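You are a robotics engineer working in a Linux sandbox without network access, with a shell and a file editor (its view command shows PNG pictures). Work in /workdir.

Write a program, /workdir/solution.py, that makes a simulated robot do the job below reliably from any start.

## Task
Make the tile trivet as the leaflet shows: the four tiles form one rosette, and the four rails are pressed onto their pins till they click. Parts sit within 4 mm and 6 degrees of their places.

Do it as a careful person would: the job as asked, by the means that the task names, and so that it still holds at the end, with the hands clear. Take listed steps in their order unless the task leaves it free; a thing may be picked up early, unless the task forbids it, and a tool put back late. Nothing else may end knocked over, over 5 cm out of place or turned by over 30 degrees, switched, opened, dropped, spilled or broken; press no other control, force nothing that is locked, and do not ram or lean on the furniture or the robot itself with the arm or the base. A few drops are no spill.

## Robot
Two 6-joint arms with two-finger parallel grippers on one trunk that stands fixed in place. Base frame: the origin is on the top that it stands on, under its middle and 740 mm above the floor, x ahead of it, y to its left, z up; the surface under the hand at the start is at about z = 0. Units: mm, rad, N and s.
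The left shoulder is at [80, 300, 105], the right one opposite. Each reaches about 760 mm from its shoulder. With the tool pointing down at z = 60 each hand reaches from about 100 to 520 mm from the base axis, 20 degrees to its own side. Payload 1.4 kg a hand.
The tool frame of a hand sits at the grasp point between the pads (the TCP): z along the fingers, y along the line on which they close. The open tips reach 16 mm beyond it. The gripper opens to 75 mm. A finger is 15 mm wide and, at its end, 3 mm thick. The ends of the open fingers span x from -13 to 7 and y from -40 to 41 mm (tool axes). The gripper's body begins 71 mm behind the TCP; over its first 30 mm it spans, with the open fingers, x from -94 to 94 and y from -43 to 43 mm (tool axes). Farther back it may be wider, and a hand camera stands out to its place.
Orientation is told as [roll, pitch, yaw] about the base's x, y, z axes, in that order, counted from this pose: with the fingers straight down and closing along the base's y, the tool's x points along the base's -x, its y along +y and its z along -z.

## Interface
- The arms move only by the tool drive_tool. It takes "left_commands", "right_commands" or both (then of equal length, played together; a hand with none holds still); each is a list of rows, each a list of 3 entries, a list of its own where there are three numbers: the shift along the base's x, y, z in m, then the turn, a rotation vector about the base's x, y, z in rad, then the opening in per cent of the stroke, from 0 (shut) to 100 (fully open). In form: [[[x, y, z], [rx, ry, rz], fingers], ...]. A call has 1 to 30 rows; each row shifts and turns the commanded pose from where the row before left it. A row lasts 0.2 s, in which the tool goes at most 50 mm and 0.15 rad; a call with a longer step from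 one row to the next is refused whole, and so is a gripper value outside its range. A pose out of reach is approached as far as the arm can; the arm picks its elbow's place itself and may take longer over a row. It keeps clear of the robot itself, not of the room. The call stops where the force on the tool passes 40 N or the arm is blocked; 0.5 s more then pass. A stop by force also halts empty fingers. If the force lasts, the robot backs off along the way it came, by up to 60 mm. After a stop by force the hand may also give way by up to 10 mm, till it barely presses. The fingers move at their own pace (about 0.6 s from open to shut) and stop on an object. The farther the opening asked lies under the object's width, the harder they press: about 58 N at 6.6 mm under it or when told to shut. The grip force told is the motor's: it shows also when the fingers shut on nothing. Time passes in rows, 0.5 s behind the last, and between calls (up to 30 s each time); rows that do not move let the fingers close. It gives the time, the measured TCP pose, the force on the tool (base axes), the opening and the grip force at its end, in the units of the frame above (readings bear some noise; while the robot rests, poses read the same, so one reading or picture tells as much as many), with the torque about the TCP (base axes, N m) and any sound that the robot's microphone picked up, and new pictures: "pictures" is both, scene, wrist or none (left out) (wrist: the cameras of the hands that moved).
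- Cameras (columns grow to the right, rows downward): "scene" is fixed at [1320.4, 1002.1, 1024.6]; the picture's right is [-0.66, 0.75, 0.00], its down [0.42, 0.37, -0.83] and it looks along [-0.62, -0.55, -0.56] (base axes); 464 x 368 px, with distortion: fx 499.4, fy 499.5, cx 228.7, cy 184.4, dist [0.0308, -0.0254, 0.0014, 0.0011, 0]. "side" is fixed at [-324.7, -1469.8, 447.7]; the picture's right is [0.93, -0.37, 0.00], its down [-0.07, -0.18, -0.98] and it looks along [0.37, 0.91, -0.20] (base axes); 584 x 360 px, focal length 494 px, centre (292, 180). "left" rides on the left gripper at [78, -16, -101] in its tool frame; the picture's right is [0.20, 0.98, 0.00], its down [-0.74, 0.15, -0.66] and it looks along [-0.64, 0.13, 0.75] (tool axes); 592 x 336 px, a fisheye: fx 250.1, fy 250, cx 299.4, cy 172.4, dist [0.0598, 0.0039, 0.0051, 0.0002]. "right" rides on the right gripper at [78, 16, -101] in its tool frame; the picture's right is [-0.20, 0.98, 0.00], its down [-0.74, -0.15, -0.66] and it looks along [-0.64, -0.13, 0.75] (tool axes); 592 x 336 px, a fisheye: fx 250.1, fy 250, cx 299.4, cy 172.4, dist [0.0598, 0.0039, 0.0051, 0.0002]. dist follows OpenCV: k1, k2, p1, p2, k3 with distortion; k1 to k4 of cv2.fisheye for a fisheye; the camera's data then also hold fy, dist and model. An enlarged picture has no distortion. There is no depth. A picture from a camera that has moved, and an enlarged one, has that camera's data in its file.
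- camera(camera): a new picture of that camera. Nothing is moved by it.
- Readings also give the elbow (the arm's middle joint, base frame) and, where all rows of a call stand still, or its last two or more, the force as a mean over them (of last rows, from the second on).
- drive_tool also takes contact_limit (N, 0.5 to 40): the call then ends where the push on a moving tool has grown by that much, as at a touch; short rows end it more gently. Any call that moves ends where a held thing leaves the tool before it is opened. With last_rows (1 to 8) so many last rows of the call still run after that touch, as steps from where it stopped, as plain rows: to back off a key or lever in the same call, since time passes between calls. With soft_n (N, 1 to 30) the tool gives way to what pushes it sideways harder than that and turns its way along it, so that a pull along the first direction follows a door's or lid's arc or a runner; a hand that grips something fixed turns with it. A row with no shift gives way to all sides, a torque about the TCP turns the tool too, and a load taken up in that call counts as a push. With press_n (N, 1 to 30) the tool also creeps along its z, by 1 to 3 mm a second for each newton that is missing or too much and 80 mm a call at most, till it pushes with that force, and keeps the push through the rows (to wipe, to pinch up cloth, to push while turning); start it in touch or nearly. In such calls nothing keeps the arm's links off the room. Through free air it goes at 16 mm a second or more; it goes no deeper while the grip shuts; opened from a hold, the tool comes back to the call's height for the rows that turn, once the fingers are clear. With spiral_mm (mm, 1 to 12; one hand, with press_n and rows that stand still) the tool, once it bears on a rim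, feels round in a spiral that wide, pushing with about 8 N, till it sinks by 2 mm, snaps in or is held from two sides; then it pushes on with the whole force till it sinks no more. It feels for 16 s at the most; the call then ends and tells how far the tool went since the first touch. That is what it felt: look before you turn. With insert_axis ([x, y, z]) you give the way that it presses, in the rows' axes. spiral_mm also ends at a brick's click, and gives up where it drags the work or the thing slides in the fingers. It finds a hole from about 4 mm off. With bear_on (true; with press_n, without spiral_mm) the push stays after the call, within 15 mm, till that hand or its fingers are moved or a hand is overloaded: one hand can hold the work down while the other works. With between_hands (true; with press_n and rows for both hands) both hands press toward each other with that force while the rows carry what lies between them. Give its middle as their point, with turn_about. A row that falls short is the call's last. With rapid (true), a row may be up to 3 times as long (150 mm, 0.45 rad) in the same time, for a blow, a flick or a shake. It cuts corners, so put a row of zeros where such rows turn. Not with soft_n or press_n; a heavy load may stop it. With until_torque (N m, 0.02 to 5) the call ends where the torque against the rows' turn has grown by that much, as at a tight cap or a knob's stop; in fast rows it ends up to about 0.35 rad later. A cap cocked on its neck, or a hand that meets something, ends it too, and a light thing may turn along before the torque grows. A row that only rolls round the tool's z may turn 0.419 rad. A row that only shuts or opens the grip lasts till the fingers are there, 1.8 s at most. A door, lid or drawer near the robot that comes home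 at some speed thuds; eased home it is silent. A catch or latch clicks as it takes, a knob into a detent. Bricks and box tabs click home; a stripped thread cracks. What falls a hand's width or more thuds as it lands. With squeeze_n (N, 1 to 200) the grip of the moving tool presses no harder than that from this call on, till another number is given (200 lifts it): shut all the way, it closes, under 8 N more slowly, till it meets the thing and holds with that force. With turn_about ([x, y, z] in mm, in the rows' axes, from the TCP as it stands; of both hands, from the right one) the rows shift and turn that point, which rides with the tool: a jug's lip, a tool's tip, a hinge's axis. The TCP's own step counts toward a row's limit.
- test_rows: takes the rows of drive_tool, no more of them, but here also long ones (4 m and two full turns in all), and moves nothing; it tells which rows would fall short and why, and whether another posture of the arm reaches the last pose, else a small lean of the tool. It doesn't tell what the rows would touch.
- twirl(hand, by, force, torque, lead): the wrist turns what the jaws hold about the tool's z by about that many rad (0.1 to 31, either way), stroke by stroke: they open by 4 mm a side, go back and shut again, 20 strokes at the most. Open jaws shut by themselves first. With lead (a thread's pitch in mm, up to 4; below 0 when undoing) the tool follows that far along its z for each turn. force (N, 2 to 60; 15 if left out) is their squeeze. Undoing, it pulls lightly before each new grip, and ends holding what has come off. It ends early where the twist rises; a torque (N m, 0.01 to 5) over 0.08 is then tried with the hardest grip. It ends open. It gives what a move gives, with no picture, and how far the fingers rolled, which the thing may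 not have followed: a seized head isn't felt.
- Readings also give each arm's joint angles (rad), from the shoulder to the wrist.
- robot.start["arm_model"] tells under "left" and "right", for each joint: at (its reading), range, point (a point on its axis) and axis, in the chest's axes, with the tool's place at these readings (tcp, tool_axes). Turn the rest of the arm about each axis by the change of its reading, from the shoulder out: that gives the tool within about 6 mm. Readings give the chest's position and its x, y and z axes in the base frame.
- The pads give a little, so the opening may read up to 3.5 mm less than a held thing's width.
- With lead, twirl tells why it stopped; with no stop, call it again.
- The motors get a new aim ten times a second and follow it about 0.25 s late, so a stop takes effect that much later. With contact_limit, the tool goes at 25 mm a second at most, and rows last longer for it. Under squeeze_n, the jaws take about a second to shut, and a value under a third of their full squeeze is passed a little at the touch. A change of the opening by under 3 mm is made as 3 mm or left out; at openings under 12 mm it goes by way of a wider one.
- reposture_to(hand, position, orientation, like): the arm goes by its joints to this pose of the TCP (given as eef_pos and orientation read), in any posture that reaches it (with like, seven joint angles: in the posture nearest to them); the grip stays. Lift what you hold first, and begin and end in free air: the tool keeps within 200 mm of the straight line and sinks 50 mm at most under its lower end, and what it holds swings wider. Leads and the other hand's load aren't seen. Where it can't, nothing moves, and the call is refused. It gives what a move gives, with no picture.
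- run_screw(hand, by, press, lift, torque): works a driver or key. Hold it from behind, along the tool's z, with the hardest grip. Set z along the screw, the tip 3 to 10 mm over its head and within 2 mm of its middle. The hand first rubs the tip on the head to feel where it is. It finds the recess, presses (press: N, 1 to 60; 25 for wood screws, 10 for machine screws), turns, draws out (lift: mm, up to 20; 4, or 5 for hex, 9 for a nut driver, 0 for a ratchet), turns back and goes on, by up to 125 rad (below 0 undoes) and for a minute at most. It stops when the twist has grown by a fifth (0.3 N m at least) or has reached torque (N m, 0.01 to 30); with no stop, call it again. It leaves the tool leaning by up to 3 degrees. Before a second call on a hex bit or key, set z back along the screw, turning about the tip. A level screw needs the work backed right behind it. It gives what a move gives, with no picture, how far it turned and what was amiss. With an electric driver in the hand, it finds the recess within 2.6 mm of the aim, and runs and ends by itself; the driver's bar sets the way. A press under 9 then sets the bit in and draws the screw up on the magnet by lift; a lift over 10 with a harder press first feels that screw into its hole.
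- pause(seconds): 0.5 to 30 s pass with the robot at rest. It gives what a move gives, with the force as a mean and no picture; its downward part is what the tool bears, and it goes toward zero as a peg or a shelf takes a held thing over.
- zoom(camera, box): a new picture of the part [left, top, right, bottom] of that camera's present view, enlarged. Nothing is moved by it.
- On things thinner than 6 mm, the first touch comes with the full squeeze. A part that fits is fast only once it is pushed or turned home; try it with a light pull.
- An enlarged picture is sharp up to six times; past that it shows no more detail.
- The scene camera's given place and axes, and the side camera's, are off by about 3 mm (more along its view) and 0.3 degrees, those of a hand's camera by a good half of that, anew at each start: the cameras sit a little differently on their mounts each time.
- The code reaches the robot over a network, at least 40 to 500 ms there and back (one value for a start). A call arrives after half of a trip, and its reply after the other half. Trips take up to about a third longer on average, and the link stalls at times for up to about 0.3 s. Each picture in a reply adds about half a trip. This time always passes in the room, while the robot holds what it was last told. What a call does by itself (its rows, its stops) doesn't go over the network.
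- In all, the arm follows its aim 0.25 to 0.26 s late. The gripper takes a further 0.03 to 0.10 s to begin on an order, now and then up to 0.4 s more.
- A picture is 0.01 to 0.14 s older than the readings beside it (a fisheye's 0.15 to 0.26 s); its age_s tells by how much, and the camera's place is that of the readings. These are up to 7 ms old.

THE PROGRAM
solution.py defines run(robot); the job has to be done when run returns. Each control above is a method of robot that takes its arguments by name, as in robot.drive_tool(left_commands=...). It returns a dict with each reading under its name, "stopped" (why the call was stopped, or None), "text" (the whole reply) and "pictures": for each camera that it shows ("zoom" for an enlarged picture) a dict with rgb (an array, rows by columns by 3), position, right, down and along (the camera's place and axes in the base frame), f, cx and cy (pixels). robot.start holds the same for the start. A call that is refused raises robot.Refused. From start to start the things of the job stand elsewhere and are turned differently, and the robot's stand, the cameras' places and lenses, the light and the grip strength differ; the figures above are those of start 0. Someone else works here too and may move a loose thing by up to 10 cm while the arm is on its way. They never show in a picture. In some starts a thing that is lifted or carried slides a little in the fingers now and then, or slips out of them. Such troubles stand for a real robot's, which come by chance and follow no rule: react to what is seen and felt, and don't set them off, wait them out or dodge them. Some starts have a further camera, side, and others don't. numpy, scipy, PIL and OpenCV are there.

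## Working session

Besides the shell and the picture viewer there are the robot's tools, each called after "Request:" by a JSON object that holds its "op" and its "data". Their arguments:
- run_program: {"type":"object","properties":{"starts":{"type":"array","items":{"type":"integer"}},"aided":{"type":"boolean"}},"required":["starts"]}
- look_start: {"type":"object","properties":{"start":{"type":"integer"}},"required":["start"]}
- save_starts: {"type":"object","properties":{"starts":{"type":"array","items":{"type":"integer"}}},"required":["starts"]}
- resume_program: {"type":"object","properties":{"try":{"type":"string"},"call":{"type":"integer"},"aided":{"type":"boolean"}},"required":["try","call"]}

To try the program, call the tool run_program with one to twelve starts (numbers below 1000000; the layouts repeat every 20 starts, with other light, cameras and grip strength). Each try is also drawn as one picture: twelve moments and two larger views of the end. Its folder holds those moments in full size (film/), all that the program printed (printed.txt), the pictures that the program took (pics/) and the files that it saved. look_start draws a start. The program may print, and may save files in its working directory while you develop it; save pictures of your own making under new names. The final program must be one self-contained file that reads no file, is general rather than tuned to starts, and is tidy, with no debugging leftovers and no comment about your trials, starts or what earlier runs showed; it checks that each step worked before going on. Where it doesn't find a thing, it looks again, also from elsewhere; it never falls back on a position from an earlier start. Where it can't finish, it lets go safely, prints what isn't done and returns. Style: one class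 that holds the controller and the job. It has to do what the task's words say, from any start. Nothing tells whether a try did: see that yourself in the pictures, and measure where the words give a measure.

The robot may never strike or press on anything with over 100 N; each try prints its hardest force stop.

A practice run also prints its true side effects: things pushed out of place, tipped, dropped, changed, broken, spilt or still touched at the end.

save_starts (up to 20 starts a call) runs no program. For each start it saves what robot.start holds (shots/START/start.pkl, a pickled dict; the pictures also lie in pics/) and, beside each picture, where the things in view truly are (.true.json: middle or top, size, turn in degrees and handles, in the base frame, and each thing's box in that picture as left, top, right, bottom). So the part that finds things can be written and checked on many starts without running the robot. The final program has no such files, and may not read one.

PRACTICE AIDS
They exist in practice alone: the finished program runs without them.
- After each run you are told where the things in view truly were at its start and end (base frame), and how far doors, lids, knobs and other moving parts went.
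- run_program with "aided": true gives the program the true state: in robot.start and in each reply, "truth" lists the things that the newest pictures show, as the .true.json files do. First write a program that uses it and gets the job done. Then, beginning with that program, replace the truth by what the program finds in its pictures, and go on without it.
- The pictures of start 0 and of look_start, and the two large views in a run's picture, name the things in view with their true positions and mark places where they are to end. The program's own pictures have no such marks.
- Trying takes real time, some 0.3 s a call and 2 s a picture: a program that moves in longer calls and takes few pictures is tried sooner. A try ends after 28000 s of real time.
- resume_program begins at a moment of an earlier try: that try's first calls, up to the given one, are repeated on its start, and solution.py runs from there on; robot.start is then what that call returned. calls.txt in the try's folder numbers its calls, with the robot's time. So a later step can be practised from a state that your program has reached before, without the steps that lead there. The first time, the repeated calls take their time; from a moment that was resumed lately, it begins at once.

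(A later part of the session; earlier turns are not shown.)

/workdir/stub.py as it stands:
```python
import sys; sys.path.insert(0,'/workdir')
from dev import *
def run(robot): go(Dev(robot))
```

Request:
{"op": "run_program", "data": {"starts": [48,50,52,53]}}

```text
start 48: the program ran to its end; ended at 434 s after 313 calls; force stops 0; side effects: none; picture: runs/024_start48/film.png
truly, at the start (base frame, mm): trivet base middle [364.0, 118.0, 11.0], turned 110.0 degrees; patterned tile middle [207.0, 482.0, 5.0], turned 104.0 degrees; patterned tile middle [195.0, 364.0, 5.0], turned 176.0 degrees; patterned tile middle [473.0, 389.0, 10.0], turned 79.0 degrees; patterned tile middle [428.0, 317.0, 15.0], turned -13.0 degrees; long rail middle [412.0, -139.0, 17.0], turned 87.0 degrees; short rail middle [304.0, -115.0, 17.0], turned 2.0 degrees; long rail middle [361.0, -114.0, 17.0], turned -88.0 degrees; short rail middle [192.0, -147.0, 15.0], turned 87.0 degrees; rail board middle [333.0, -115.0, 5.0], turned -88.0 degrees; jar carrier middle [575.0, -213.0, 16.0], turned -90.0 degrees; tile board middle [346.0, 394.0, 5.0], turned -96.0 degrees; oak stave middle [210.0, 514.0, -212.0], turned -90.0 degrees; oak stave middle [275.0, 515.0, -212.0], turned -90.0 degrees; oak stave middle [340.0, 515.0, -212.0], turned -90.0 degrees; pale block middle [115.0, 457.0, -246.0], turned -90.0 degrees
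truly, at the end (base frame, mm): trivet base middle [364.0, 118.0, 11.0], turned 110.0 degrees; patterned tile middle [402.0, 102.0, 16.0], turned -70.0 degrees; patterned tile middle [328.0, 137.0, 16.0], turned 110.0 degrees; patterned tile middle [382.0, 157.0, 16.0], turned 20.0 degrees; patterned tile middle [347.0, 82.0, 16.0], turned -160.0 degrees; long rail middle [298.0, 93.0, 18.0], turned 110.0 degrees; short rail middle [389.0, 52.0, 18.0], turned 110.0 degrees; long rail middle [430.0, 142.0, 18.0], turned -70.0 degrees; short rail middle [340.0, 184.0, 18.0], turned -70.0 degrees; tile board middle [346.0, 394.0, 5.0], turned -96.0 degrees; oak stave middle [275.0, 515.0, -212.0], turned -90.0 degrees; oak stave middle [210.0, 514.0, -212.0], turned -90.0 degrees; oak stave middle [340.0, 515.0, -212.0], turned -90.0 degrees; rail board middle [333.0, -115.0, 5.0], turned -88.0 degrees; stave board middle [215.0, 417.0, -252.0], turned -90.0 degrees; pale block middle [115.0, 457.0, -246.0], turned -90.0 degrees
The trivet is assembled.

start 50: the program ran to its end; ended at 463 s after 296 calls; force stops 0; side effects: none; picture: runs/024_start50/film.png
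truly, at the start (base frame, mm): trivet base middle [374.0, 148.0, 11.0], turned 176.0 degrees; patterned tile middle [121.0, 455.0, 5.0], turned -178.0 degrees; patterned tile middle [276.0, 409.0, 15.0], turned -176.0 degrees; patterned tile middle [443.0, 476.0, 12.0], turned -92.0 degrees; patterned tile middle [365.0, 347.0, 15.0], turned 13.0 degrees; long rail middle [417.0, -123.0, 17.0], turned -89.0 degrees; short rail middle [348.0, -222.0, 17.0], turned -24.0 degrees; long rail middle [374.0, -64.0, 17.0], turned 86.0 degrees; short rail middle [208.0, -151.0, 17.0], turned -29.0 degrees; tile board middle [332.0, 397.0, 5.0], turned -89.0 degrees; rail board middle [332.0, -125.0, 5.0], turned -89.0 degrees; jar carrier middle [575.0, -213.0, 16.0], turned -90.0 degrees; trivet leaflet middle [594.0, 122.0, 133.0], turned -91.0 degrees; oak stave middle [340.0, 515.0, -212.0], turned -90.0 degrees; jar board middle [535.0, 327.0, -260.0], turned -90.0 degrees; stave board middle [215.0, 417.0, -252.0], turned -90.0 degrees
truly, at the end (base frame, mm): trivet base middle [374.0, 148.0, 11.0], turned 176.0 degrees; patterned tile middle [348.0, 178.0, 16.0], turned 86.0 degrees; patterned tile middle [344.0, 120.0, 16.0], turned 176.0 degrees; patterned tile middle [402.0, 116.0, 16.0], turned -94.0 degrees; patterned tile middle [406.0, 173.0, 16.0], turned -4.0 degrees; long rail middle [368.0, 78.0, 18.0], turned -4.0 degrees; short rail middle [303.0, 153.0, 18.0], turned -4.0 degrees; long rail middle [379.0, 219.0, 18.0], turned 176.0 degrees; short rail middle [444.0, 143.0, 18.0], turned -4.0 degrees; tile board middle [332.0, 397.0, 5.0], turned -89.0 degrees; oak stave middle [340.0, 515.0, -212.0], turned -90.0 degrees; rail board middle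 [332.0, -125.0, 5.0], turned -89.0 degrees; stave board middle [215.0, 417.0, -252.0], turned -90.0 degrees; jar carrier middle [575.0, -213.0, 16.0], turned -90.0 degrees
The trivet is assembled.

start 52: the program ran to its end; ended at 489 s after 318 calls; force stops 0; side effects: none; picture: runs/024_start52/film.png
truly, at the start (base frame, mm): trivet base middle [281.0, 62.0, 11.0], turned -111.0 degrees; patterned tile middle [280.0, 415.0, 15.0], turned 177.0 degrees; patterned tile middle [206.0, 227.0, 10.0], turned -104.0 degrees; patterned tile middle [464.0, 414.0, 11.0], turned 72.0 degrees; patterned tile middle [403.0, 239.0, 15.0], turned 166.0 degrees; long rail middle [400.0, -261.0, 17.0], turned -110.0 degrees; short rail middle [210.0, -99.0, 17.0], turned 84.0 degrees; long rail middle [338.0, -203.0, 17.0], turned -96.0 degrees; short rail middle [163.0, -195.0, 14.0], turned 46.0 degrees; tile board middle [335.0, 327.0, 5.0], turned -90.0 degrees; rail board middle [310.0, -200.0, 5.0], turned -96.0 degrees; jar carrier middle [575.0, -263.0, 16.0], turned -90.0 degrees; trivet leaflet middle [600.0, 107.0, 133.0], turned -89.0 degrees; checked lid middle [450.0, -173.0, -249.0], turned -70.0 degrees; carrier handle middle [620.0, -123.0, -186.0], turned -90.0 degrees; iron hoop middle [275.0, -158.0, -246.0], turned -90.0 degrees
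truly, at the end (base frame, mm): trivet base middle [281.0, 62.0, 11.0], turned -111.0 degrees; patterned tile middle [266.0, 100.0, 16.0], turned 69.0 degrees; patterned tile middle [300.0, 25.0, 16.0], turned -111.0 degrees; patterned tile middle [320.0, 79.0, 16.0], turned -21.0 degrees; patterned tile middle [245.0, 46.0, 16.0], turned 159.0 degrees; long rail middle [347.0, 37.0, 18.0], turned -110.0 degrees; short rail middle [306.0, 128.0, 18.0], turned 69.0 degrees; long rail middle [215.0, 87.0, 18.0], turned -111.0 degrees; short rail middle [256.0, -4.0, 18.0], turned 70.0 degrees; tile board middle [335.0, 327.0, 5.0], turned -90.0 degrees; rail board middle [310.0, -200.0, 5.0], turned -96.0 degrees; jar carrier middle [575.0, -263.0, 16.0], turned -90.0 degrees
The trivet is assembled.

start 53: the program ran to its end; ended at 566 s after 403 calls; force stops 0; side effects: none; picture: runs/024_start53/film.png
truly, at the start (base frame, mm): trivet base middle [377.0, -48.0, 11.0], turned 16.0 degrees; patterned tile middle [197.0, 232.0, 15.0], turned 134.0 degrees; patterned tile middle [202.0, 123.0, 11.0], turned 122.0 degrees; patterned tile middle [315.0, 224.0, 15.0], turned 150.0 degrees; patterned tile middle [420.0, 138.0, 14.0], turned 26.0 degrees; long rail middle [413.0, -300.0, 17.0], turned -89.0 degrees; short rail middle [314.0, -378.0, 17.0], turned -172.0 degrees; long rail middle [356.0, -302.0, 17.0], turned -89.0 degrees; short rail middle [214.0, -320.0, 17.0], turned 34.0 degrees; rail board middle [328.0, -303.0, 5.0], turned -89.0 degrees; tile board middle [306.0, 214.0, 5.0], turned -72.0 degrees; jar carrier middle [575.0, -363.0, 16.0], turned -90.0 degrees; trivet leaflet middle [596.0, -16.0, 133.0], turned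 -91.0 degrees
truly, at the end (base frame, mm): trivet base middle [377.0, -48.0, 11.0], turned 16.0 degrees; patterned tile middle [342.0, -29.0, 16.0], turned 106.0 degrees; patterned tile middle [415.0, -68.0, 16.0], turned -74.0 degrees; patterned tile middle [399.0, -12.0, 16.0], turned 16.0 degrees; patterned tile middle [359.0, -85.0, 16.0], turned -164.0 degrees; long rail middle [357.0, 20.0, 18.0], turned -164.0 degrees; short rail middle [310.0, -67.0, 18.0], turned -164.0 degrees; long rail middle [397.0, -115.0, 18.0], turned -164.0 degrees; short rail middle [445.0, -28.0, 18.0], turned 16.0 degrees; rail board middle [328.0, -303.0, 5.0], turned -89.0 degrees; tile board middle [306.0, 214.0, 5.0], turned -72.0 degrees; jar carrier middle [575.0, -363.0, 16.0], turned -90.0 degrees
Setback: the tile isn't between the fingers as it should be
The trivet is assembled.
```

```bash
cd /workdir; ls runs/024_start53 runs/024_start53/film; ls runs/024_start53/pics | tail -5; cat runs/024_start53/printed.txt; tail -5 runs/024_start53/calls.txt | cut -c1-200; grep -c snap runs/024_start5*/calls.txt
```

```text
runs/024_start53:
calls.txt
film
film.png
pics
printed.txt
solution.py

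runs/024_start53/film:
00_0s.png
01_24s.png
02_70s.png
03_92s.png
04_120s.png
05_150s.png
06_178s.png
07_221s.png
08_302s.png
09_380s.png
10_480s.png
11_566s.png
423_zoom.png
427_zoom.json
427_zoom.png
442_zoom.json
442_zoom.png
Setback: the tile isn't between the fingers as it should be
The trivet is assembled.
399 556.2 s drive_tool
400 557.6 s drive_tool
401 557.7 s zoom
402 564.5 s drive_tool
403 566.2 s drive_tool
runs/024_start50/calls.txt:0
runs/024_start52/calls.txt:0
runs/024_start53/calls.txt:0
```

View /workdir/runs/024_start53/film.png

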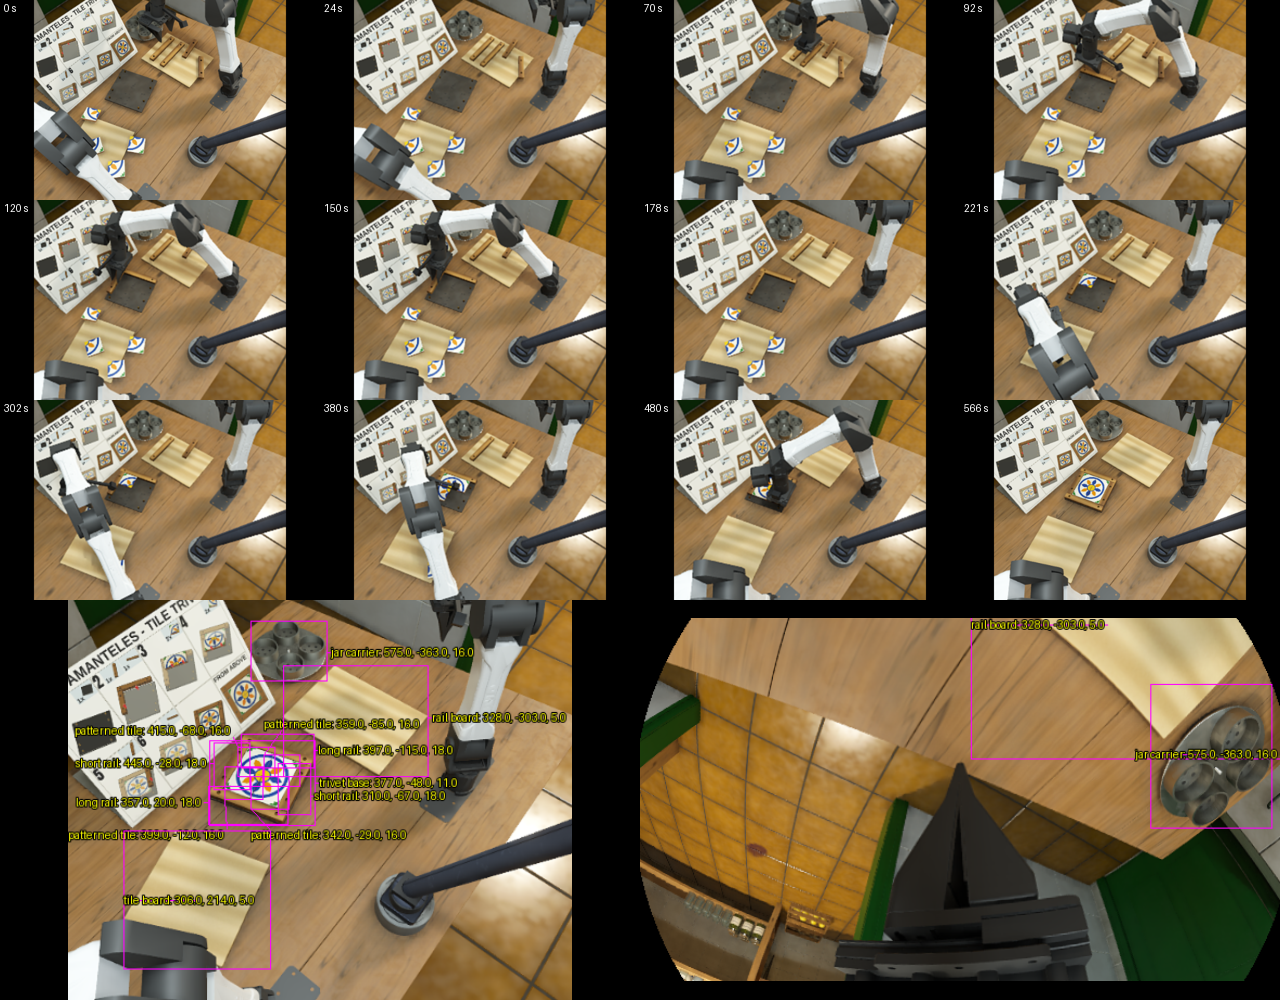

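```bash
cd /workdir && cat > chk.py <<'EOF'
"""stdin lines: start | base x y yaw | 4x tile x y z yaw | 4x rail x y z yaw (truth at the end)"""
import sys,numpy as np
for l in sys.stdin:
    v=[float(x) for x in l.replace('|',' ').split()]
    if not v: continue
    s,(bx,by,ba),P=v[0],v[1:4],np.array(v[4:]).reshape(-1,4)
    z=((P[:,0]-bx)+1j*(P[:,1]-by))*np.exp(-1j*np.radians(ba))
    t=z[:4]; tp=29.5*(np.sign(t.real)+1j*np.sign(t.imag))
    ta=(P[:4,3]-ba-(np.degrees(np.angle(tp))-45)+180)%360-180
    r=z[4:]; lng=np.abs(r.imag)>np.abs(r.real); rp=np.where(lng,70.5j*np.sign(r.imag),70.5*np.sign(r.real))
    ra=(P[4:,3]-ba+90)%180-90
    print(int(s),'tiles mm',np.abs(t-tp).round(1),'deg',ta,'z',set(P[:4,2]),'distinct',len(set(tp)),'| rails mm',np.abs(r-rp).round(1),'deg',ra,'z',set(P[4:,2]),len(set(rp)))
EOF
python3 chk.py <<'EOF' | sed 's/np.float64//g'
48 364 118 110 402 102 16 -70 328 137 16 110 382 157 16 20 347 82 16 -160 298 93 18 110 389 52 18 110 430 142 18 -70 340 184 18 -70
50 374 148 176 348 178 16 86 344 120 16 176 402 116 16 -94 406 173 16 -4 368 78 18 -4 303 153 18 -4 379 219 18 176 444 143 18 -4
52 281 62 -111 266 100 16 69 300 25 16 -111 320 79 16 -21 245 46 16 159 347 37 18 -110 306 128 18 69 215 87 18 -111 256 -4 18 70
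53 377 -48 16 342 -29 16 106 415 -68 16 -74 399 -12 16 16 359 -85 16 -164 357 20 18 -164 310 -67 18 -164 397 -115 18 -164 445 -28 18 16
EOF
python3 - <<'EOF'
import glob,cv2,numpy as np
ims=[]
for r in sorted(glob.glob('/workdir/runs/024_start*')):
    p=sorted(glob.glob(r+'/pics/*_zoom.png'))[-1]; im=cv2.resize(cv2.imread(p),(400,400)); cv2.putText(im,r[-7:],(5,20),0,.7,(0,0,255),2); ims.append(im)
cv2.imwrite('/workdir/v/end024.png',np.hstack(ims))
EOF
```

```text
48 tiles mm [1.6 2.3 1.2 1.9] deg [0. 0. 0. 0.] z {(16.0)} distinct 4 | rails mm [0.9 0.9 0.3 0.3] deg [0. 0. 0. 0.] z {(18.0)} 4
50 tiles mm [2.  1.6 0.8 2.4] deg [0. 0. 0. 0.] z {(16.0)} distinct 4 | rails mm [1.1 0.7 0.7 0.3] deg [0. 0. 0. 0.] z {(18.0)} 4
52 tiles mm [2.  2.3 0.9 2.3] deg [0. 0. 0. 0.] z {(16.0)} distinct 4 | rails mm [0.3 0.3 0.3 0.3] deg [1. 0. 0. 1.] z {(18.0)} 4
53 tiles mm [1.9 1.5 1.8 2.3] deg [0. 0. 0. 0.] z {(16.0)} distinct 4 | rails mm [0.6 0.9 1.  0.6] deg [0. 0. 0. 0.] z {(18.0)} 4
```

View /workdir/v/end024.png

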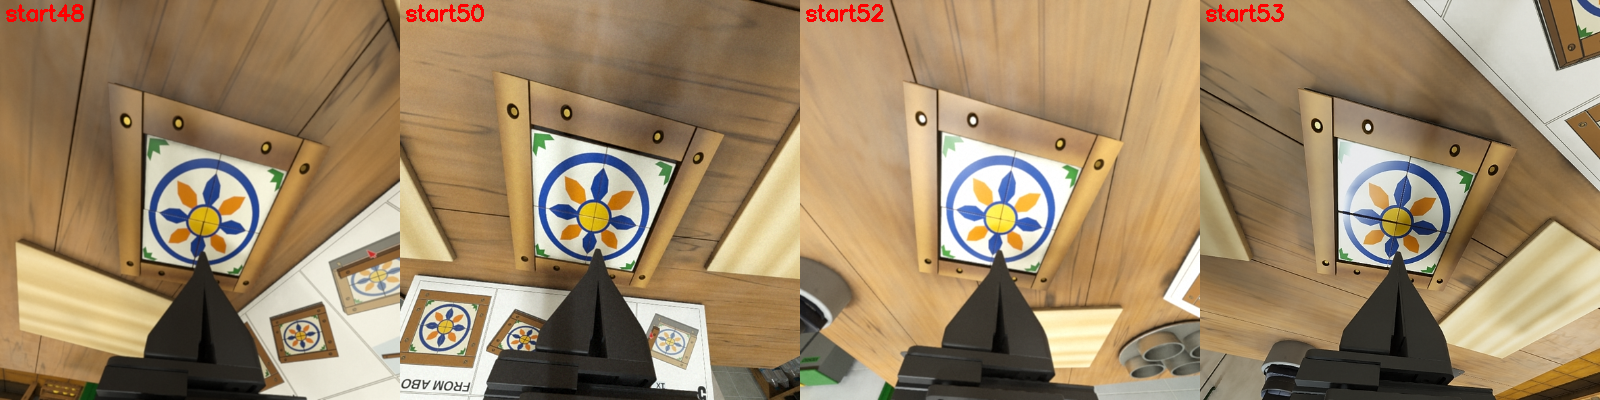

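Request:
{"op": "run_program", "data": {"starts": [54,55,56,57,58,59]}}

```text
start 54: the program ran to its end; ended at 940 s after 649 calls; force stops 0; side effects: none; picture: runs/025_start54/film.png
truly, at the start (base frame, mm): trivet base middle [378.0, 119.0, 11.0], turned -9.0 degrees; patterned tile middle [317.0, 422.0, 15.0], turned 179.0 degrees; patterned tile middle [292.0, 311.0, 15.0], turned 11.0 degrees; patterned tile middle [202.0, 313.0, 5.0], turned -173.0 degrees; patterned tile middle [430.0, 298.0, 15.0], turned -18.0 degrees; long rail middle [426.0, -159.0, 17.0], turned 78.0 degrees; short rail middle [204.0, -57.0, 17.0], turned 54.0 degrees; long rail middle [296.0, -198.0, 17.0], turned 104.0 degrees; short rail middle [203.0, -206.0, 17.0], turned 31.0 degrees; tile board middle [343.0, 400.0, 5.0], turned -92.0 degrees; rail board middle [326.0, -147.0, 5.0], turned -89.0 degrees; jar carrier middle [575.0, -213.0, 16.0], turned -90.0 degrees; trivet leaflet middle [598.0, 126.0, 133.0], turned -90.0 degrees; pressure plate middle [325.0, -251.0, -244.0], turned -90.0 degrees; hoop board middle [215.0, -163.0, -260.0], turned -90.0 degrees
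truly, at the end (base frame, mm): trivet base middle [378.0, 119.0, 11.0], turned -9.0 degrees; patterned tile middle [355.0, 150.0, 16.0], turned 81.0 degrees; patterned tile middle [404.0, 84.0, 16.0], turned -99.0 degrees; patterned tile middle [346.0, 93.0, 16.0], turned 171.0 degrees; patterned tile middle [412.0, 141.0, 16.0], turned -9.0 degrees; long rail middle [367.0, 49.0, 18.0], turned -9.0 degrees; short rail middle [448.0, 108.0, 18.0], turned 171.0 degrees; long rail middle [389.0, 188.0, 18.0], turned 171.0 degrees; short rail middle [309.0, 129.0, 18.0], turned -9.0 degrees; tile board middle [343.0, 400.0, 5.0], turned -92.0 degrees; rail board middle [326.0, -147.0, 5.0], turned -89.0 degrees
Setback: the tile isn't between the fingers as it should be
Setback: the tile isn't where it was
Setback: the tile isn't between the fingers as it should be
Setback: the short rail doesn't go onto its pins
The trivet is assembled.

start 55: the program ran to its end; ended at 463 s after 294 calls; force stops 0; side effects: none; picture: runs/025_start55/film.png
truly, at the start (base frame, mm): trivet base middle [326.0, 141.0, 11.0], turned -169.0 degrees; patterned tile middle [290.0, 293.0, 15.0], turned 80.0 degrees; patterned tile middle [403.0, 329.0, 15.0], turned 0.0 degrees; patterned tile middle [370.0, 440.0, 15.0], turned 5.0 degrees; patterned tile middle [219.0, 429.0, 10.0], turned -146.0 degrees; long rail middle [214.0, -67.0, 17.0], turned 104.0 degrees; short rail middle [350.0, -43.0, 17.0], turned 106.0 degrees; long rail middle [386.0, -155.0, 17.0], turned 50.0 degrees; short rail middle [171.0, -176.0, 14.0], turned 92.0 degrees; tile board middle [356.0, 361.0, 5.0], turned -89.0 degrees; trivet leaflet middle [578.0, 170.0,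 133.0], turned -88.0 degrees; jar carrier middle [575.0, -213.0, 16.0], turned -90.0 degrees; rail board middle [323.0, -117.0, 5.0], turned -88.0 degrees
truly, at the end (base frame, mm): trivet base middle [326.0, 141.0, 11.0], turned -169.0 degrees; patterned tile middle [305.0, 106.0, 16.0], turned -169.0 degrees; patterned tile middle [362.0, 117.0, 16.0], turned -79.0 degrees; patterned tile middle [350.0, 174.0, 16.0], turned 11.0 degrees; patterned tile middle [293.0, 163.0, 16.0], turned 101.0 degrees; long rail middle [312.0, 210.0, 18.0], turned -169.0 degrees; short rail middle [395.0, 155.0, 18.0], turned -168.0 degrees; long rail middle [340.0, 72.0, 18.0], turned 11.0 degrees; short rail middle [257.0, 127.0, 18.0], turned -169.0 degrees; tile board middle [356.0, 361.0, 5.0], turned -89.0 degrees; rail board middle [323.0, -117.0, 5.0], turned -88.0 degrees
The trivet is assembled.

start 56: the program ran to its end; ended at 682 s after 446 calls; force stops 0; side effects: none; picture: runs/025_start56/film.png
truly, at the start (base frame, mm): trivet base middle [319.0, -16.0, 11.0], turned 89.0 degrees; patterned tile middle [196.0, 281.0, 10.0], turned 63.0 degrees; patterned tile middle [263.0, 167.0, 14.0], turned 37.0 degrees; patterned tile middle [364.0, 365.0, 15.0], turned -98.0 degrees; patterned tile middle [364.0, 212.0, 15.0], turned -35.0 degrees; long rail middle [409.0, -260.0, 17.0], turned -92.0 degrees; short rail middle [306.0, -220.0, 17.0], turned -1.0 degrees; long rail middle [363.0, -220.0, 17.0], turned -91.0 degrees; short rail middle [214.0, -223.0, 17.0], turned -178.0 degrees; tile board middle [333.0, 278.0, 5.0], turned -87.0 degrees; rail board middle [335.0, -220.0, 5.0], turned -91.0 degrees; jar carrier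 middle [575.0, -313.0, 16.0], turned -90.0 degrees; trivet leaflet middle [586.0, 14.0, 133.0], turned -90.0 degrees
truly, at the end (base frame, mm): trivet base middle [319.0, -16.0, 11.0], turned 89.0 degrees; patterned tile middle [349.0, -45.0, 16.0], turned -92.0 degrees; patterned tile middle [350.0, 14.0, 16.0], turned -1.0 degrees; patterned tile middle [292.0, 15.0, 16.0], turned 89.0 degrees; patterned tile middle [291.0, -44.0, 16.0], turned 178.0 degrees; long rail middle [249.0, -15.0, 18.0], turned -91.0 degrees; short rail middle [321.0, 55.0, 18.0], turned -91.0 degrees; long rail middle [390.0, -17.0, 18.0], turned -91.0 degrees; short rail middle [318.0, -86.0, 18.0], turned 89.0 degrees; tile board middle [333.0, 278.0, 5.0], turned -87.0 degrees; rail board middle [335.0, -220.0, 5.0], turned -91.0 degrees; jar carrier middle [575.0, -313.0, 16.0], turned -90.0 degrees
Setback: the tile doesn't go into its place
Setback: the short rail isn't where it was
The trivet is assembled.

start 57: the program ran to its end; ended at 648 s after 432 calls; force stops 0; side effects: none; picture: runs/025_start57/film.png
truly, at the start (base frame, mm): trivet base middle [245.0, 104.0, 11.0], turned -91.0 degrees; patterned tile middle [465.0, 428.0, 5.0], turned 82.0 degrees; patterned tile middle [294.0, 260.0, 15.0], turned 11.0 degrees; patterned tile middle [222.0, 429.0, 15.0], turned 53.0 degrees; patterned tile middle [201.0, 324.0, 10.0], turned -99.0 degrees; long rail middle [420.0, -173.0, 17.0], turned -90.0 degrees; short rail middle [296.0, -110.0, 17.0], turned 172.0 degrees; long rail middle [363.0, -173.0, 17.0], turned -90.0 degrees; short rail middle [162.0, -194.0, 7.0], turned -28.0 degrees; tile board middle [330.0, 338.0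, 5.0], turned -86.0 degrees; rail board middle [335.0, -173.0, 5.0], turned -90.0 degrees; jar carrier middle [575.0, -263.0, 16.0], turned -90.0 degrees; trivet leaflet middle [584.0, 91.0, 133.0], turned -88.0 degrees
truly, at the end (base frame, mm): trivet base middle [245.0, 104.0, 11.0], turned -91.0 degrees; patterned tile middle [276.0, 135.0, 16.0], turned 0.0 degrees; patterned tile middle [275.0, 76.0, 16.0], turned -91.0 degrees; patterned tile middle [217.0, 77.0, 16.0], turned 179.0 degrees; patterned tile middle [217.0, 135.0, 16.0], turned 90.0 degrees; long rail middle [174.0, 105.0, 18.0], turned -91.0 degrees; short rail middle [244.0, 34.0, 18.0], turned 89.0 degrees; long rail middle [315.0, 104.0, 18.0], turned -91.0 degrees; short rail middle [246.0, 175.0, 18.0], turned 90.0 degrees; tile board middle [330.0, 338.0, 5.0], turned -86.0 degrees; rail board middle [335.0, -173.0, 5.0], turned -90.0 degrees; jar carrier middle [575.0, -263.0, 16.0], turned -90.0 degrees
Setback: the tile isn't between the fingers as it should be
Setback: the tile isn't where it was
The trivet is assembled.

start 58: the program ran to its end; ended at 696 s after 562 calls; force stops 0; side effects: none; picture: runs/025_start58/film.png
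truly, at the start (base frame, mm): trivet base middle [345.0, -3.0, 11.0], turned 89.0 degrees; patterned tile middle [301.0, 342.0, 15.0], turned 115.0 degrees; patterned tile middle [225.0, 200.0, 13.0], turned 131.0 degrees; patterned tile middle [344.0, 215.0, 15.0], turned -75.0 degrees; patterned tile middle [444.0, 223.0, 14.0], turned -89.0 degrees; long rail middle [412.0, -233.0, 17.0], turned -84.0 degrees; short rail middle [299.0, -244.0, 17.0], turned 6.0 degrees; long rail middle [342.0, -278.0, 17.0], turned 99.0 degrees; short rail middle [172.0, -218.0, 13.0], turned -135.0 degrees; tile board middle [338.0, 261.0, 5.0], turned -90.0 degrees; rail board middle [328.0, -241.0, 5.0], turned -84.0 degrees; jar carrier middle [575.0, -313.0, 16.0], turned -90.0 degrees; trivet leaflet middle [595.0, 27.0, 133.0], turned -90.0 degrees
truly, at the end (base frame, mm): trivet base middle [345.0, -3.0, 11.0], turned 89.0 degrees; patterned tile middle [376.0, 26.0, 16.0], turned -1.0 degrees; patterned tile middle [317.0, 28.0, 16.0], turned 89.0 degrees; patterned tile middle [375.0, -32.0, 16.0], turned -91.0 degrees; patterned tile middle [317.0, -32.0, 16.0], turned 179.0 degrees; long rail middle [415.0, -5.0, 18.0], turned -91.0 degrees; short rail middle [346.0, 67.0, 18.0], turned -91.0 degrees; long rail middle [274.0, -2.0, 18.0], turned 89.0 degrees; short rail middle [344.0, -74.0, 18.0], turned -91.0 degrees; tile board middle [338.0, 261.0, 5.0], turned -90.0 degrees; rail board middle [328.0, -241.0, 5.0], turned -84.0 degrees; jar carrier middle [575.0, -313.0, 16.0], turned -90.0 degrees
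Setback: the tile doesn't go into its place
Setback: the tile doesn't go into its place
The trivet is assembled.

start 59: the program ran to its end; ended at 467 s after 330 calls; force stops 0; side effects: none; picture: runs/025_start59/film.png
truly, at the start (base frame, mm): trivet base middle [357.0, 52.0, 11.0], turned 94.0 degrees; patterned tile middle [299.0, 375.0, 13.0], turned -80.0 degrees; patterned tile middle [350.0, 233.0, 15.0], turned -98.0 degrees; patterned tile middle [453.0, 356.0, 11.0], turned 95.0 degrees; patterned tile middle [431.0, 203.0, 15.0], turned 3.0 degrees; long rail middle [411.0, -228.0, 17.0], turned -93.0 degrees; short rail middle [279.0, -132.0, 17.0], turned -166.0 degrees; long rail middle [354.0, -225.0, 17.0], turned -93.0 degrees; short rail middle [196.0, -240.0, 17.0], turned -62.0 degrees; tile board middle [339.0, 271.0, 5.0], turned -88.0 degrees; rail board middle [326.0, -224.0, 5.0], turned -93.0 degrees; jar carrier middle [575.0, -313.0, 16.0], turned -90.0 degrees; trivet leaflet middle [593.0, 33.0, 133.0], turned -92.0 degrees
truly, at the end (base frame, mm): trivet base middle [357.0, 52.0, 11.0], turned 94.0 degrees; patterned tile middle [328.0, 80.0, 16.0], turned 94.0 degrees; patterned tile middle [332.0, 20.0, 16.0], turned -176.0 degrees; patterned tile middle [386.0, 84.0, 16.0], turned 4.0 degrees; patterned tile middle [390.0, 25.0, 16.0], turned -86.0 degrees; long rail middle [428.0, 56.0, 18.0], turned -86.0 degrees; short rail middle [362.0, -19.0, 18.0], turned 94.0 degrees; long rail middle [287.0, 47.0, 18.0], turned -86.0 degrees; short rail middle [353.0, 122.0, 18.0], turned 94.0 degrees; tile board middle [339.0, 271.0, 5.0], turned -88.0 degrees; rail board middle [326.0,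 -224.0, 5.0], turned -93.0 degrees; jar carrier middle [575.0, -313.0, 16.0], turned -90.0 degrees
The trivet is assembled.
```

```bash
cd /workdir; python3 - <<'EOF'
import re,collections
s=open('trivet.py').read()
c=collections.Counter(re.findall(r'[A-Za-z_]\w*',s))
import ast
t=ast.parse(s)
names=set()
for n in ast.walk(t):
    if isinstance(n,(ast.FunctionDef,ast.ClassDef)): names.add(n.name)
    if isinstance(n,ast.Name) and isinstance(n.ctx,ast.Store): names.add(n.id)
    if isinstance(n,ast.arg): names.add(n.arg)
print('once:',[n for n in names if c[n]<2])
L=[len(l) for l in s.split('\n')]
print('>120:',sum(x>120 for x in L),'>130:',sum(x>130 for x in L),max(L))
EOF
```

```text
once: ['__init__']
>120: 34 >130: 4 135
```

```bash
cd /workdir; python3 chk.py <<'EOF' | sed 's/np.float64//g'
54 378 119 -9 355 150 16 81 404 84 16 -99 346 93 16 171 412 141 16 -9 367 49 18 -9 448 108 18 171 389 188 18 171 309 129 18 -9
55 326 141 -169 305 106 16 -169 362 117 16 -79 350 174 16 11 293 163 16 101 312 210 18 -169 395 155 18 -168 340 72 18 11 257 127 18 -169
56 319 -16 89 349 -45 16 -92 350 14 16 -1 292 15 16 89 291 -44 16 178 249 -15 18 -91 321 55 18 -91 390 -17 18 -91 318 -86 18 89
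57 245 104 -91 276 135 16 0 275 76 16 -91 217 77 16 179 217 135 16 90 174 105 18 -91 244 34 18 89 315 104 18 -91 246 175 18 90
58 345 -3 89 376 26 16 -1 317 28 16 89 375 -32 16 -91 317 -32 16 179 415 -5 18 -91 346 67 18 -91 274 -2 18 89 344 -74 18 -91
59 357 52 94 328 80 16 94 332 20 16 -176 386 84 16 4 390 25 16 -86 428 56 18 -86 362 -19 18 94 287 47 18 -86 353 122 18 94
EOF
cat > ends.py <<'EOF'
import glob,cv2,sys,numpy as np
ims=[]
for r in sorted(glob.glob('/workdir/runs/%s_start*'%sys.argv[1])):
    p=sorted(glob.glob(r+'/pics/*_zoom.png'))[-1]; im=cv2.resize(cv2.imread(p)[60:500,80:520],(260,260),interpolation=cv2.INTER_AREA); cv2.putText(im,r.split('start')[-1],(5,20),0,.7,(0,0,255),2); ims.append(im)
ims+=[ims[0]*0]*(-len(ims)%6)
cv2.imwrite('/workdir/v/ends.png',np.vstack([np.hstack(ims[i:i+6]) for i in range(0,len(ims),6)]))
EOF
python3 ends.py 025; cp stub.py solution.py
```

```text
54 tiles mm [3.1 1.9 2.3 2.5] deg [0. 0. 0. 0.] z {(16.0)} distinct 4 | rails mm [0.4 0.4 0.6 1.2] deg [0. 0. 0. 0.] z {(18.0)} 4
55 tiles mm [2.4 1.6 1.7 2.1] deg [0. 0. 0. 0.] z {(16.0)} distinct 4 | rails mm [0.6 0.6 0.6 0.6] deg [0. 1. 0. 0.] z {(18.0)} 4
56 tiles mm [1.4 1.4 2.2 2.2] deg [-1.  0.  0. -1.] z {(16.0)} distinct 4 | rails mm [0.5 0.9 0.6 0.5] deg [0. 0. 0. 0.] z {(18.0)} 4
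57 tiles mm [2.2 2.3 2.8 1.4] deg [1. 0. 0. 1.] z {(16.0)} distinct 4 | rails mm [0.6 0.5 1.3 0.6] deg [0. 0. 0. 1.] z {(18.0)} 4
58 tiles mm [1.  1.4 1.4 2. ] deg [0. 0. 0. 0.] z {(16.0)} distinct 4 | rails mm [0.9 0.5 0.6 0.6] deg [0. 0. 0. 0.] z {(18.0)} 4
59 tiles mm [2.6 2.4 1.7 1.6] deg [0. 0. 0. 0.] z {(16.0)} distinct 4 | rails mm [1.1 0.7 0.3 1. ] deg [0. 0. 0. 0.] z {(18.0)} 4
```

View /workdir/v/ends.png

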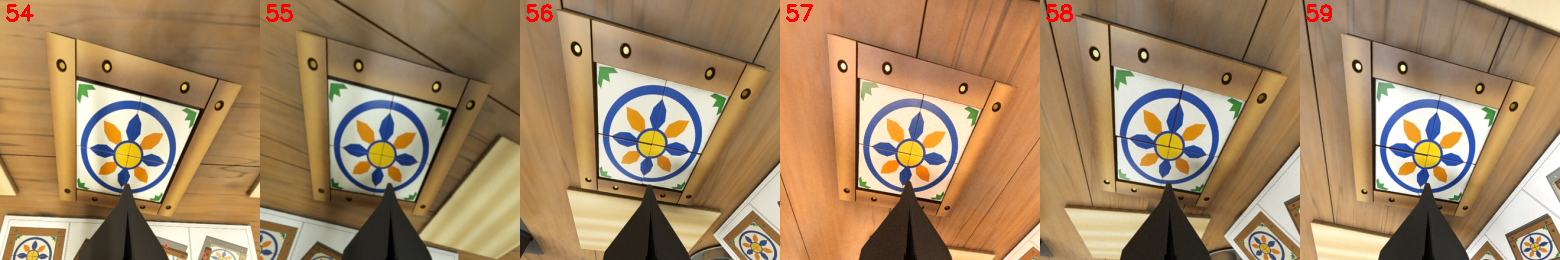

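Request:
{"op": "run_program", "data": {"starts": [54,56,58]}}

```text
start 54: the program ran to its end; ended at 1619 s after 1060 calls; force stops 0; side effects: none; picture: runs/026_start54/film.png
truly, at the start (base frame, mm): trivet base middle [378.0, 119.0, 11.0], turned -9.0 degrees; patterned tile middle [317.0, 422.0, 15.0], turned 179.0 degrees; patterned tile middle [292.0, 311.0, 15.0], turned 11.0 degrees; patterned tile middle [202.0, 313.0, 5.0], turned -173.0 degrees; patterned tile middle [430.0, 298.0, 15.0], turned -18.0 degrees; long rail middle [426.0, -159.0, 17.0], turned 78.0 degrees; short rail middle [204.0, -57.0, 17.0], turned 54.0 degrees; long rail middle [296.0, -198.0, 17.0], turned 104.0 degrees; short rail middle [203.0, -206.0, 17.0], turned 31.0 degrees; tile board middle [343.0, 400.0, 5.0], turned -92.0 degrees; rail board middle [326.0, -147.0, 5.0], turned -89.0 degrees; jar carrier middle [575.0, -213.0, 16.0], turned -90.0 degrees; trivet leaflet middle [598.0, 126.0, 133.0], turned -90.0 degrees; pressure plate middle [325.0, -251.0, -244.0], turned -90.0 degrees; hoop board middle [215.0, -163.0, -260.0], turned -90.0 degrees
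truly, at the end (base frame, mm): trivet base middle [379.0, 119.0, 11.0], turned -9.0 degrees; patterned tile middle [354.0, 150.0, 16.0], turned 81.0 degrees; patterned tile middle [404.0, 84.0, 16.0], turned -99.0 degrees; patterned tile middle [347.0, 93.0, 16.0], turned 171.0 degrees; patterned tile middle [413.0, 141.0, 16.0], turned -9.0 degrees; long rail middle [368.0, 49.0, 18.0], turned -9.0 degrees; short rail middle [448.0, 108.0, 18.0], turned 171.0 degrees; long rail middle [389.0, 188.0, 18.0], turned 171.0 degrees; short rail middle [309.0, 129.0, 18.0], turned 171.0 degrees; tile board middle [343.0, 400.0, 5.0], turned -92.0 degrees; rail board middle [326.0, -147.0, 5.0], turned -89.0 degrees
Setback: the short rail doesn't go onto its pins
Setback: the short rail doesn't go onto its pins
Setback: the short rail isn't between the fingers as it should be
Setback: the short rail isn't between the fingers as it should be
Setback: the short rail doesn't click
The trivet is assembled.
 real time 2324 s, 300 pictures, fitted 8

start 56: the program ran to its end; ended at 600 s after 406 calls; force stops 0; side effects: none; picture: runs/026_start56/film.png
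truly, at the start (base frame, mm): trivet base middle [319.0, -16.0, 11.0], turned 89.0 degrees; patterned tile middle [196.0, 281.0, 10.0], turned 63.0 degrees; patterned tile middle [263.0, 167.0, 14.0], turned 37.0 degrees; patterned tile middle [364.0, 365.0, 15.0], turned -98.0 degrees; patterned tile middle [364.0, 212.0, 15.0], turned -35.0 degrees; long rail middle [409.0, -260.0, 17.0], turned -92.0 degrees; short rail middle [306.0, -220.0, 17.0], turned -1.0 degrees; long rail middle [363.0, -220.0, 17.0], turned -91.0 degrees; short rail middle [214.0, -223.0, 17.0], turned -178.0 degrees; tile board middle [333.0, 278.0, 5.0], turned -87.0 degrees; rail board middle [335.0, -220.0, 5.0], turned -91.0 degrees; jar carrier middle [575.0, -313.0, 16.0], turned -90.0 degrees; trivet leaflet middle [586.0, 14.0, 133.0], turned -90.0 degrees
truly, at the end (base frame, mm): trivet base middle [319.0, -16.0, 11.0], turned 89.0 degrees; patterned tile middle [349.0, -45.0, 16.0], turned -92.0 degrees; patterned tile middle [350.0, 14.0, 16.0], turned -1.0 degrees; patterned tile middle [292.0, 14.0, 16.0], turned 90.0 degrees; patterned tile middle [291.0, -45.0, 16.0], turned 178.0 degrees; long rail middle [249.0, -15.0, 18.0], turned -91.0 degrees; short rail middle [320.0, 55.0, 18.0], turned 89.0 degrees; long rail middle [390.0, -17.0, 18.0], turned -91.0 degrees; short rail middle [318.0, -86.0, 18.0], turned 89.0 degrees; tile board middle [333.0, 278.0, 5.0], turned -87.0 degrees; rail board middle [335.0, -220.0, 5.0], turned -91.0 degrees; jar carrier middle [575.0, -313.0, 16.0], turned -90.0 degrees
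Setback: the tile doesn't go into its place
The trivet is assembled.
 real time 780 s, 91 pictures, fitted 8

start 58: the program ran to its end; ended at 567 s after 464 calls; force stops 0; side effects: none; picture: runs/026_start58/film.png
truly, at the start (base frame, mm): trivet base middle [345.0, -3.0, 11.0], turned 89.0 degrees; patterned tile middle [301.0, 342.0, 15.0], turned 115.0 degrees; patterned tile middle [225.0, 200.0, 13.0], turned 131.0 degrees; patterned tile middle [344.0, 215.0, 15.0], turned -75.0 degrees; patterned tile middle [444.0, 223.0, 14.0], turned -89.0 degrees; long rail middle [412.0, -233.0, 17.0], turned -84.0 degrees; short rail middle [299.0, -244.0, 17.0], turned 6.0 degrees; long rail middle [342.0, -278.0, 17.0], turned 99.0 degrees; short rail middle [172.0, -218.0, 13.0], turned -135.0 degrees; tile board middle [338.0, 261.0, 5.0], turned -90.0 degrees; rail board middle [328.0, -241.0, 5.0], turned -84.0 degrees; jar carrier middle [575.0, -313.0, 16.0], turned -90.0 degrees; trivet leaflet middle [595.0, 27.0, 133.0], turned -90.0 degrees
truly, at the end (base frame, mm): trivet base middle [345.0, -3.0, 11.0], turned 89.0 degrees; patterned tile middle [376.0, 27.0, 16.0], turned -1.0 degrees; patterned tile middle [318.0, 27.0, 16.0], turned 89.0 degrees; patterned tile middle [375.0, -33.0, 16.0], turned -92.0 degrees; patterned tile middle [316.0, -32.0, 16.0], turned 178.0 degrees; long rail middle [415.0, -5.0, 18.0], turned -91.0 degrees; short rail middle [346.0, 67.0, 18.0], turned -91.0 degrees; long rail middle [274.0, -2.0, 18.0], turned 89.0 degrees; short rail middle [344.0, -74.0, 18.0], turned -91.0 degrees; tile board middle [338.0, 261.0, 5.0], turned -90.0 degrees; rail board middle [328.0, -241.0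, 5.0], turned -84.0 degrees; jar carrier middle [575.0, -313.0, 16.0], turned -90.0 degrees
Setback: the tile doesn't go into its place
The trivet is assembled.
 real time 746 s, 111 pictures, fitted 8
```

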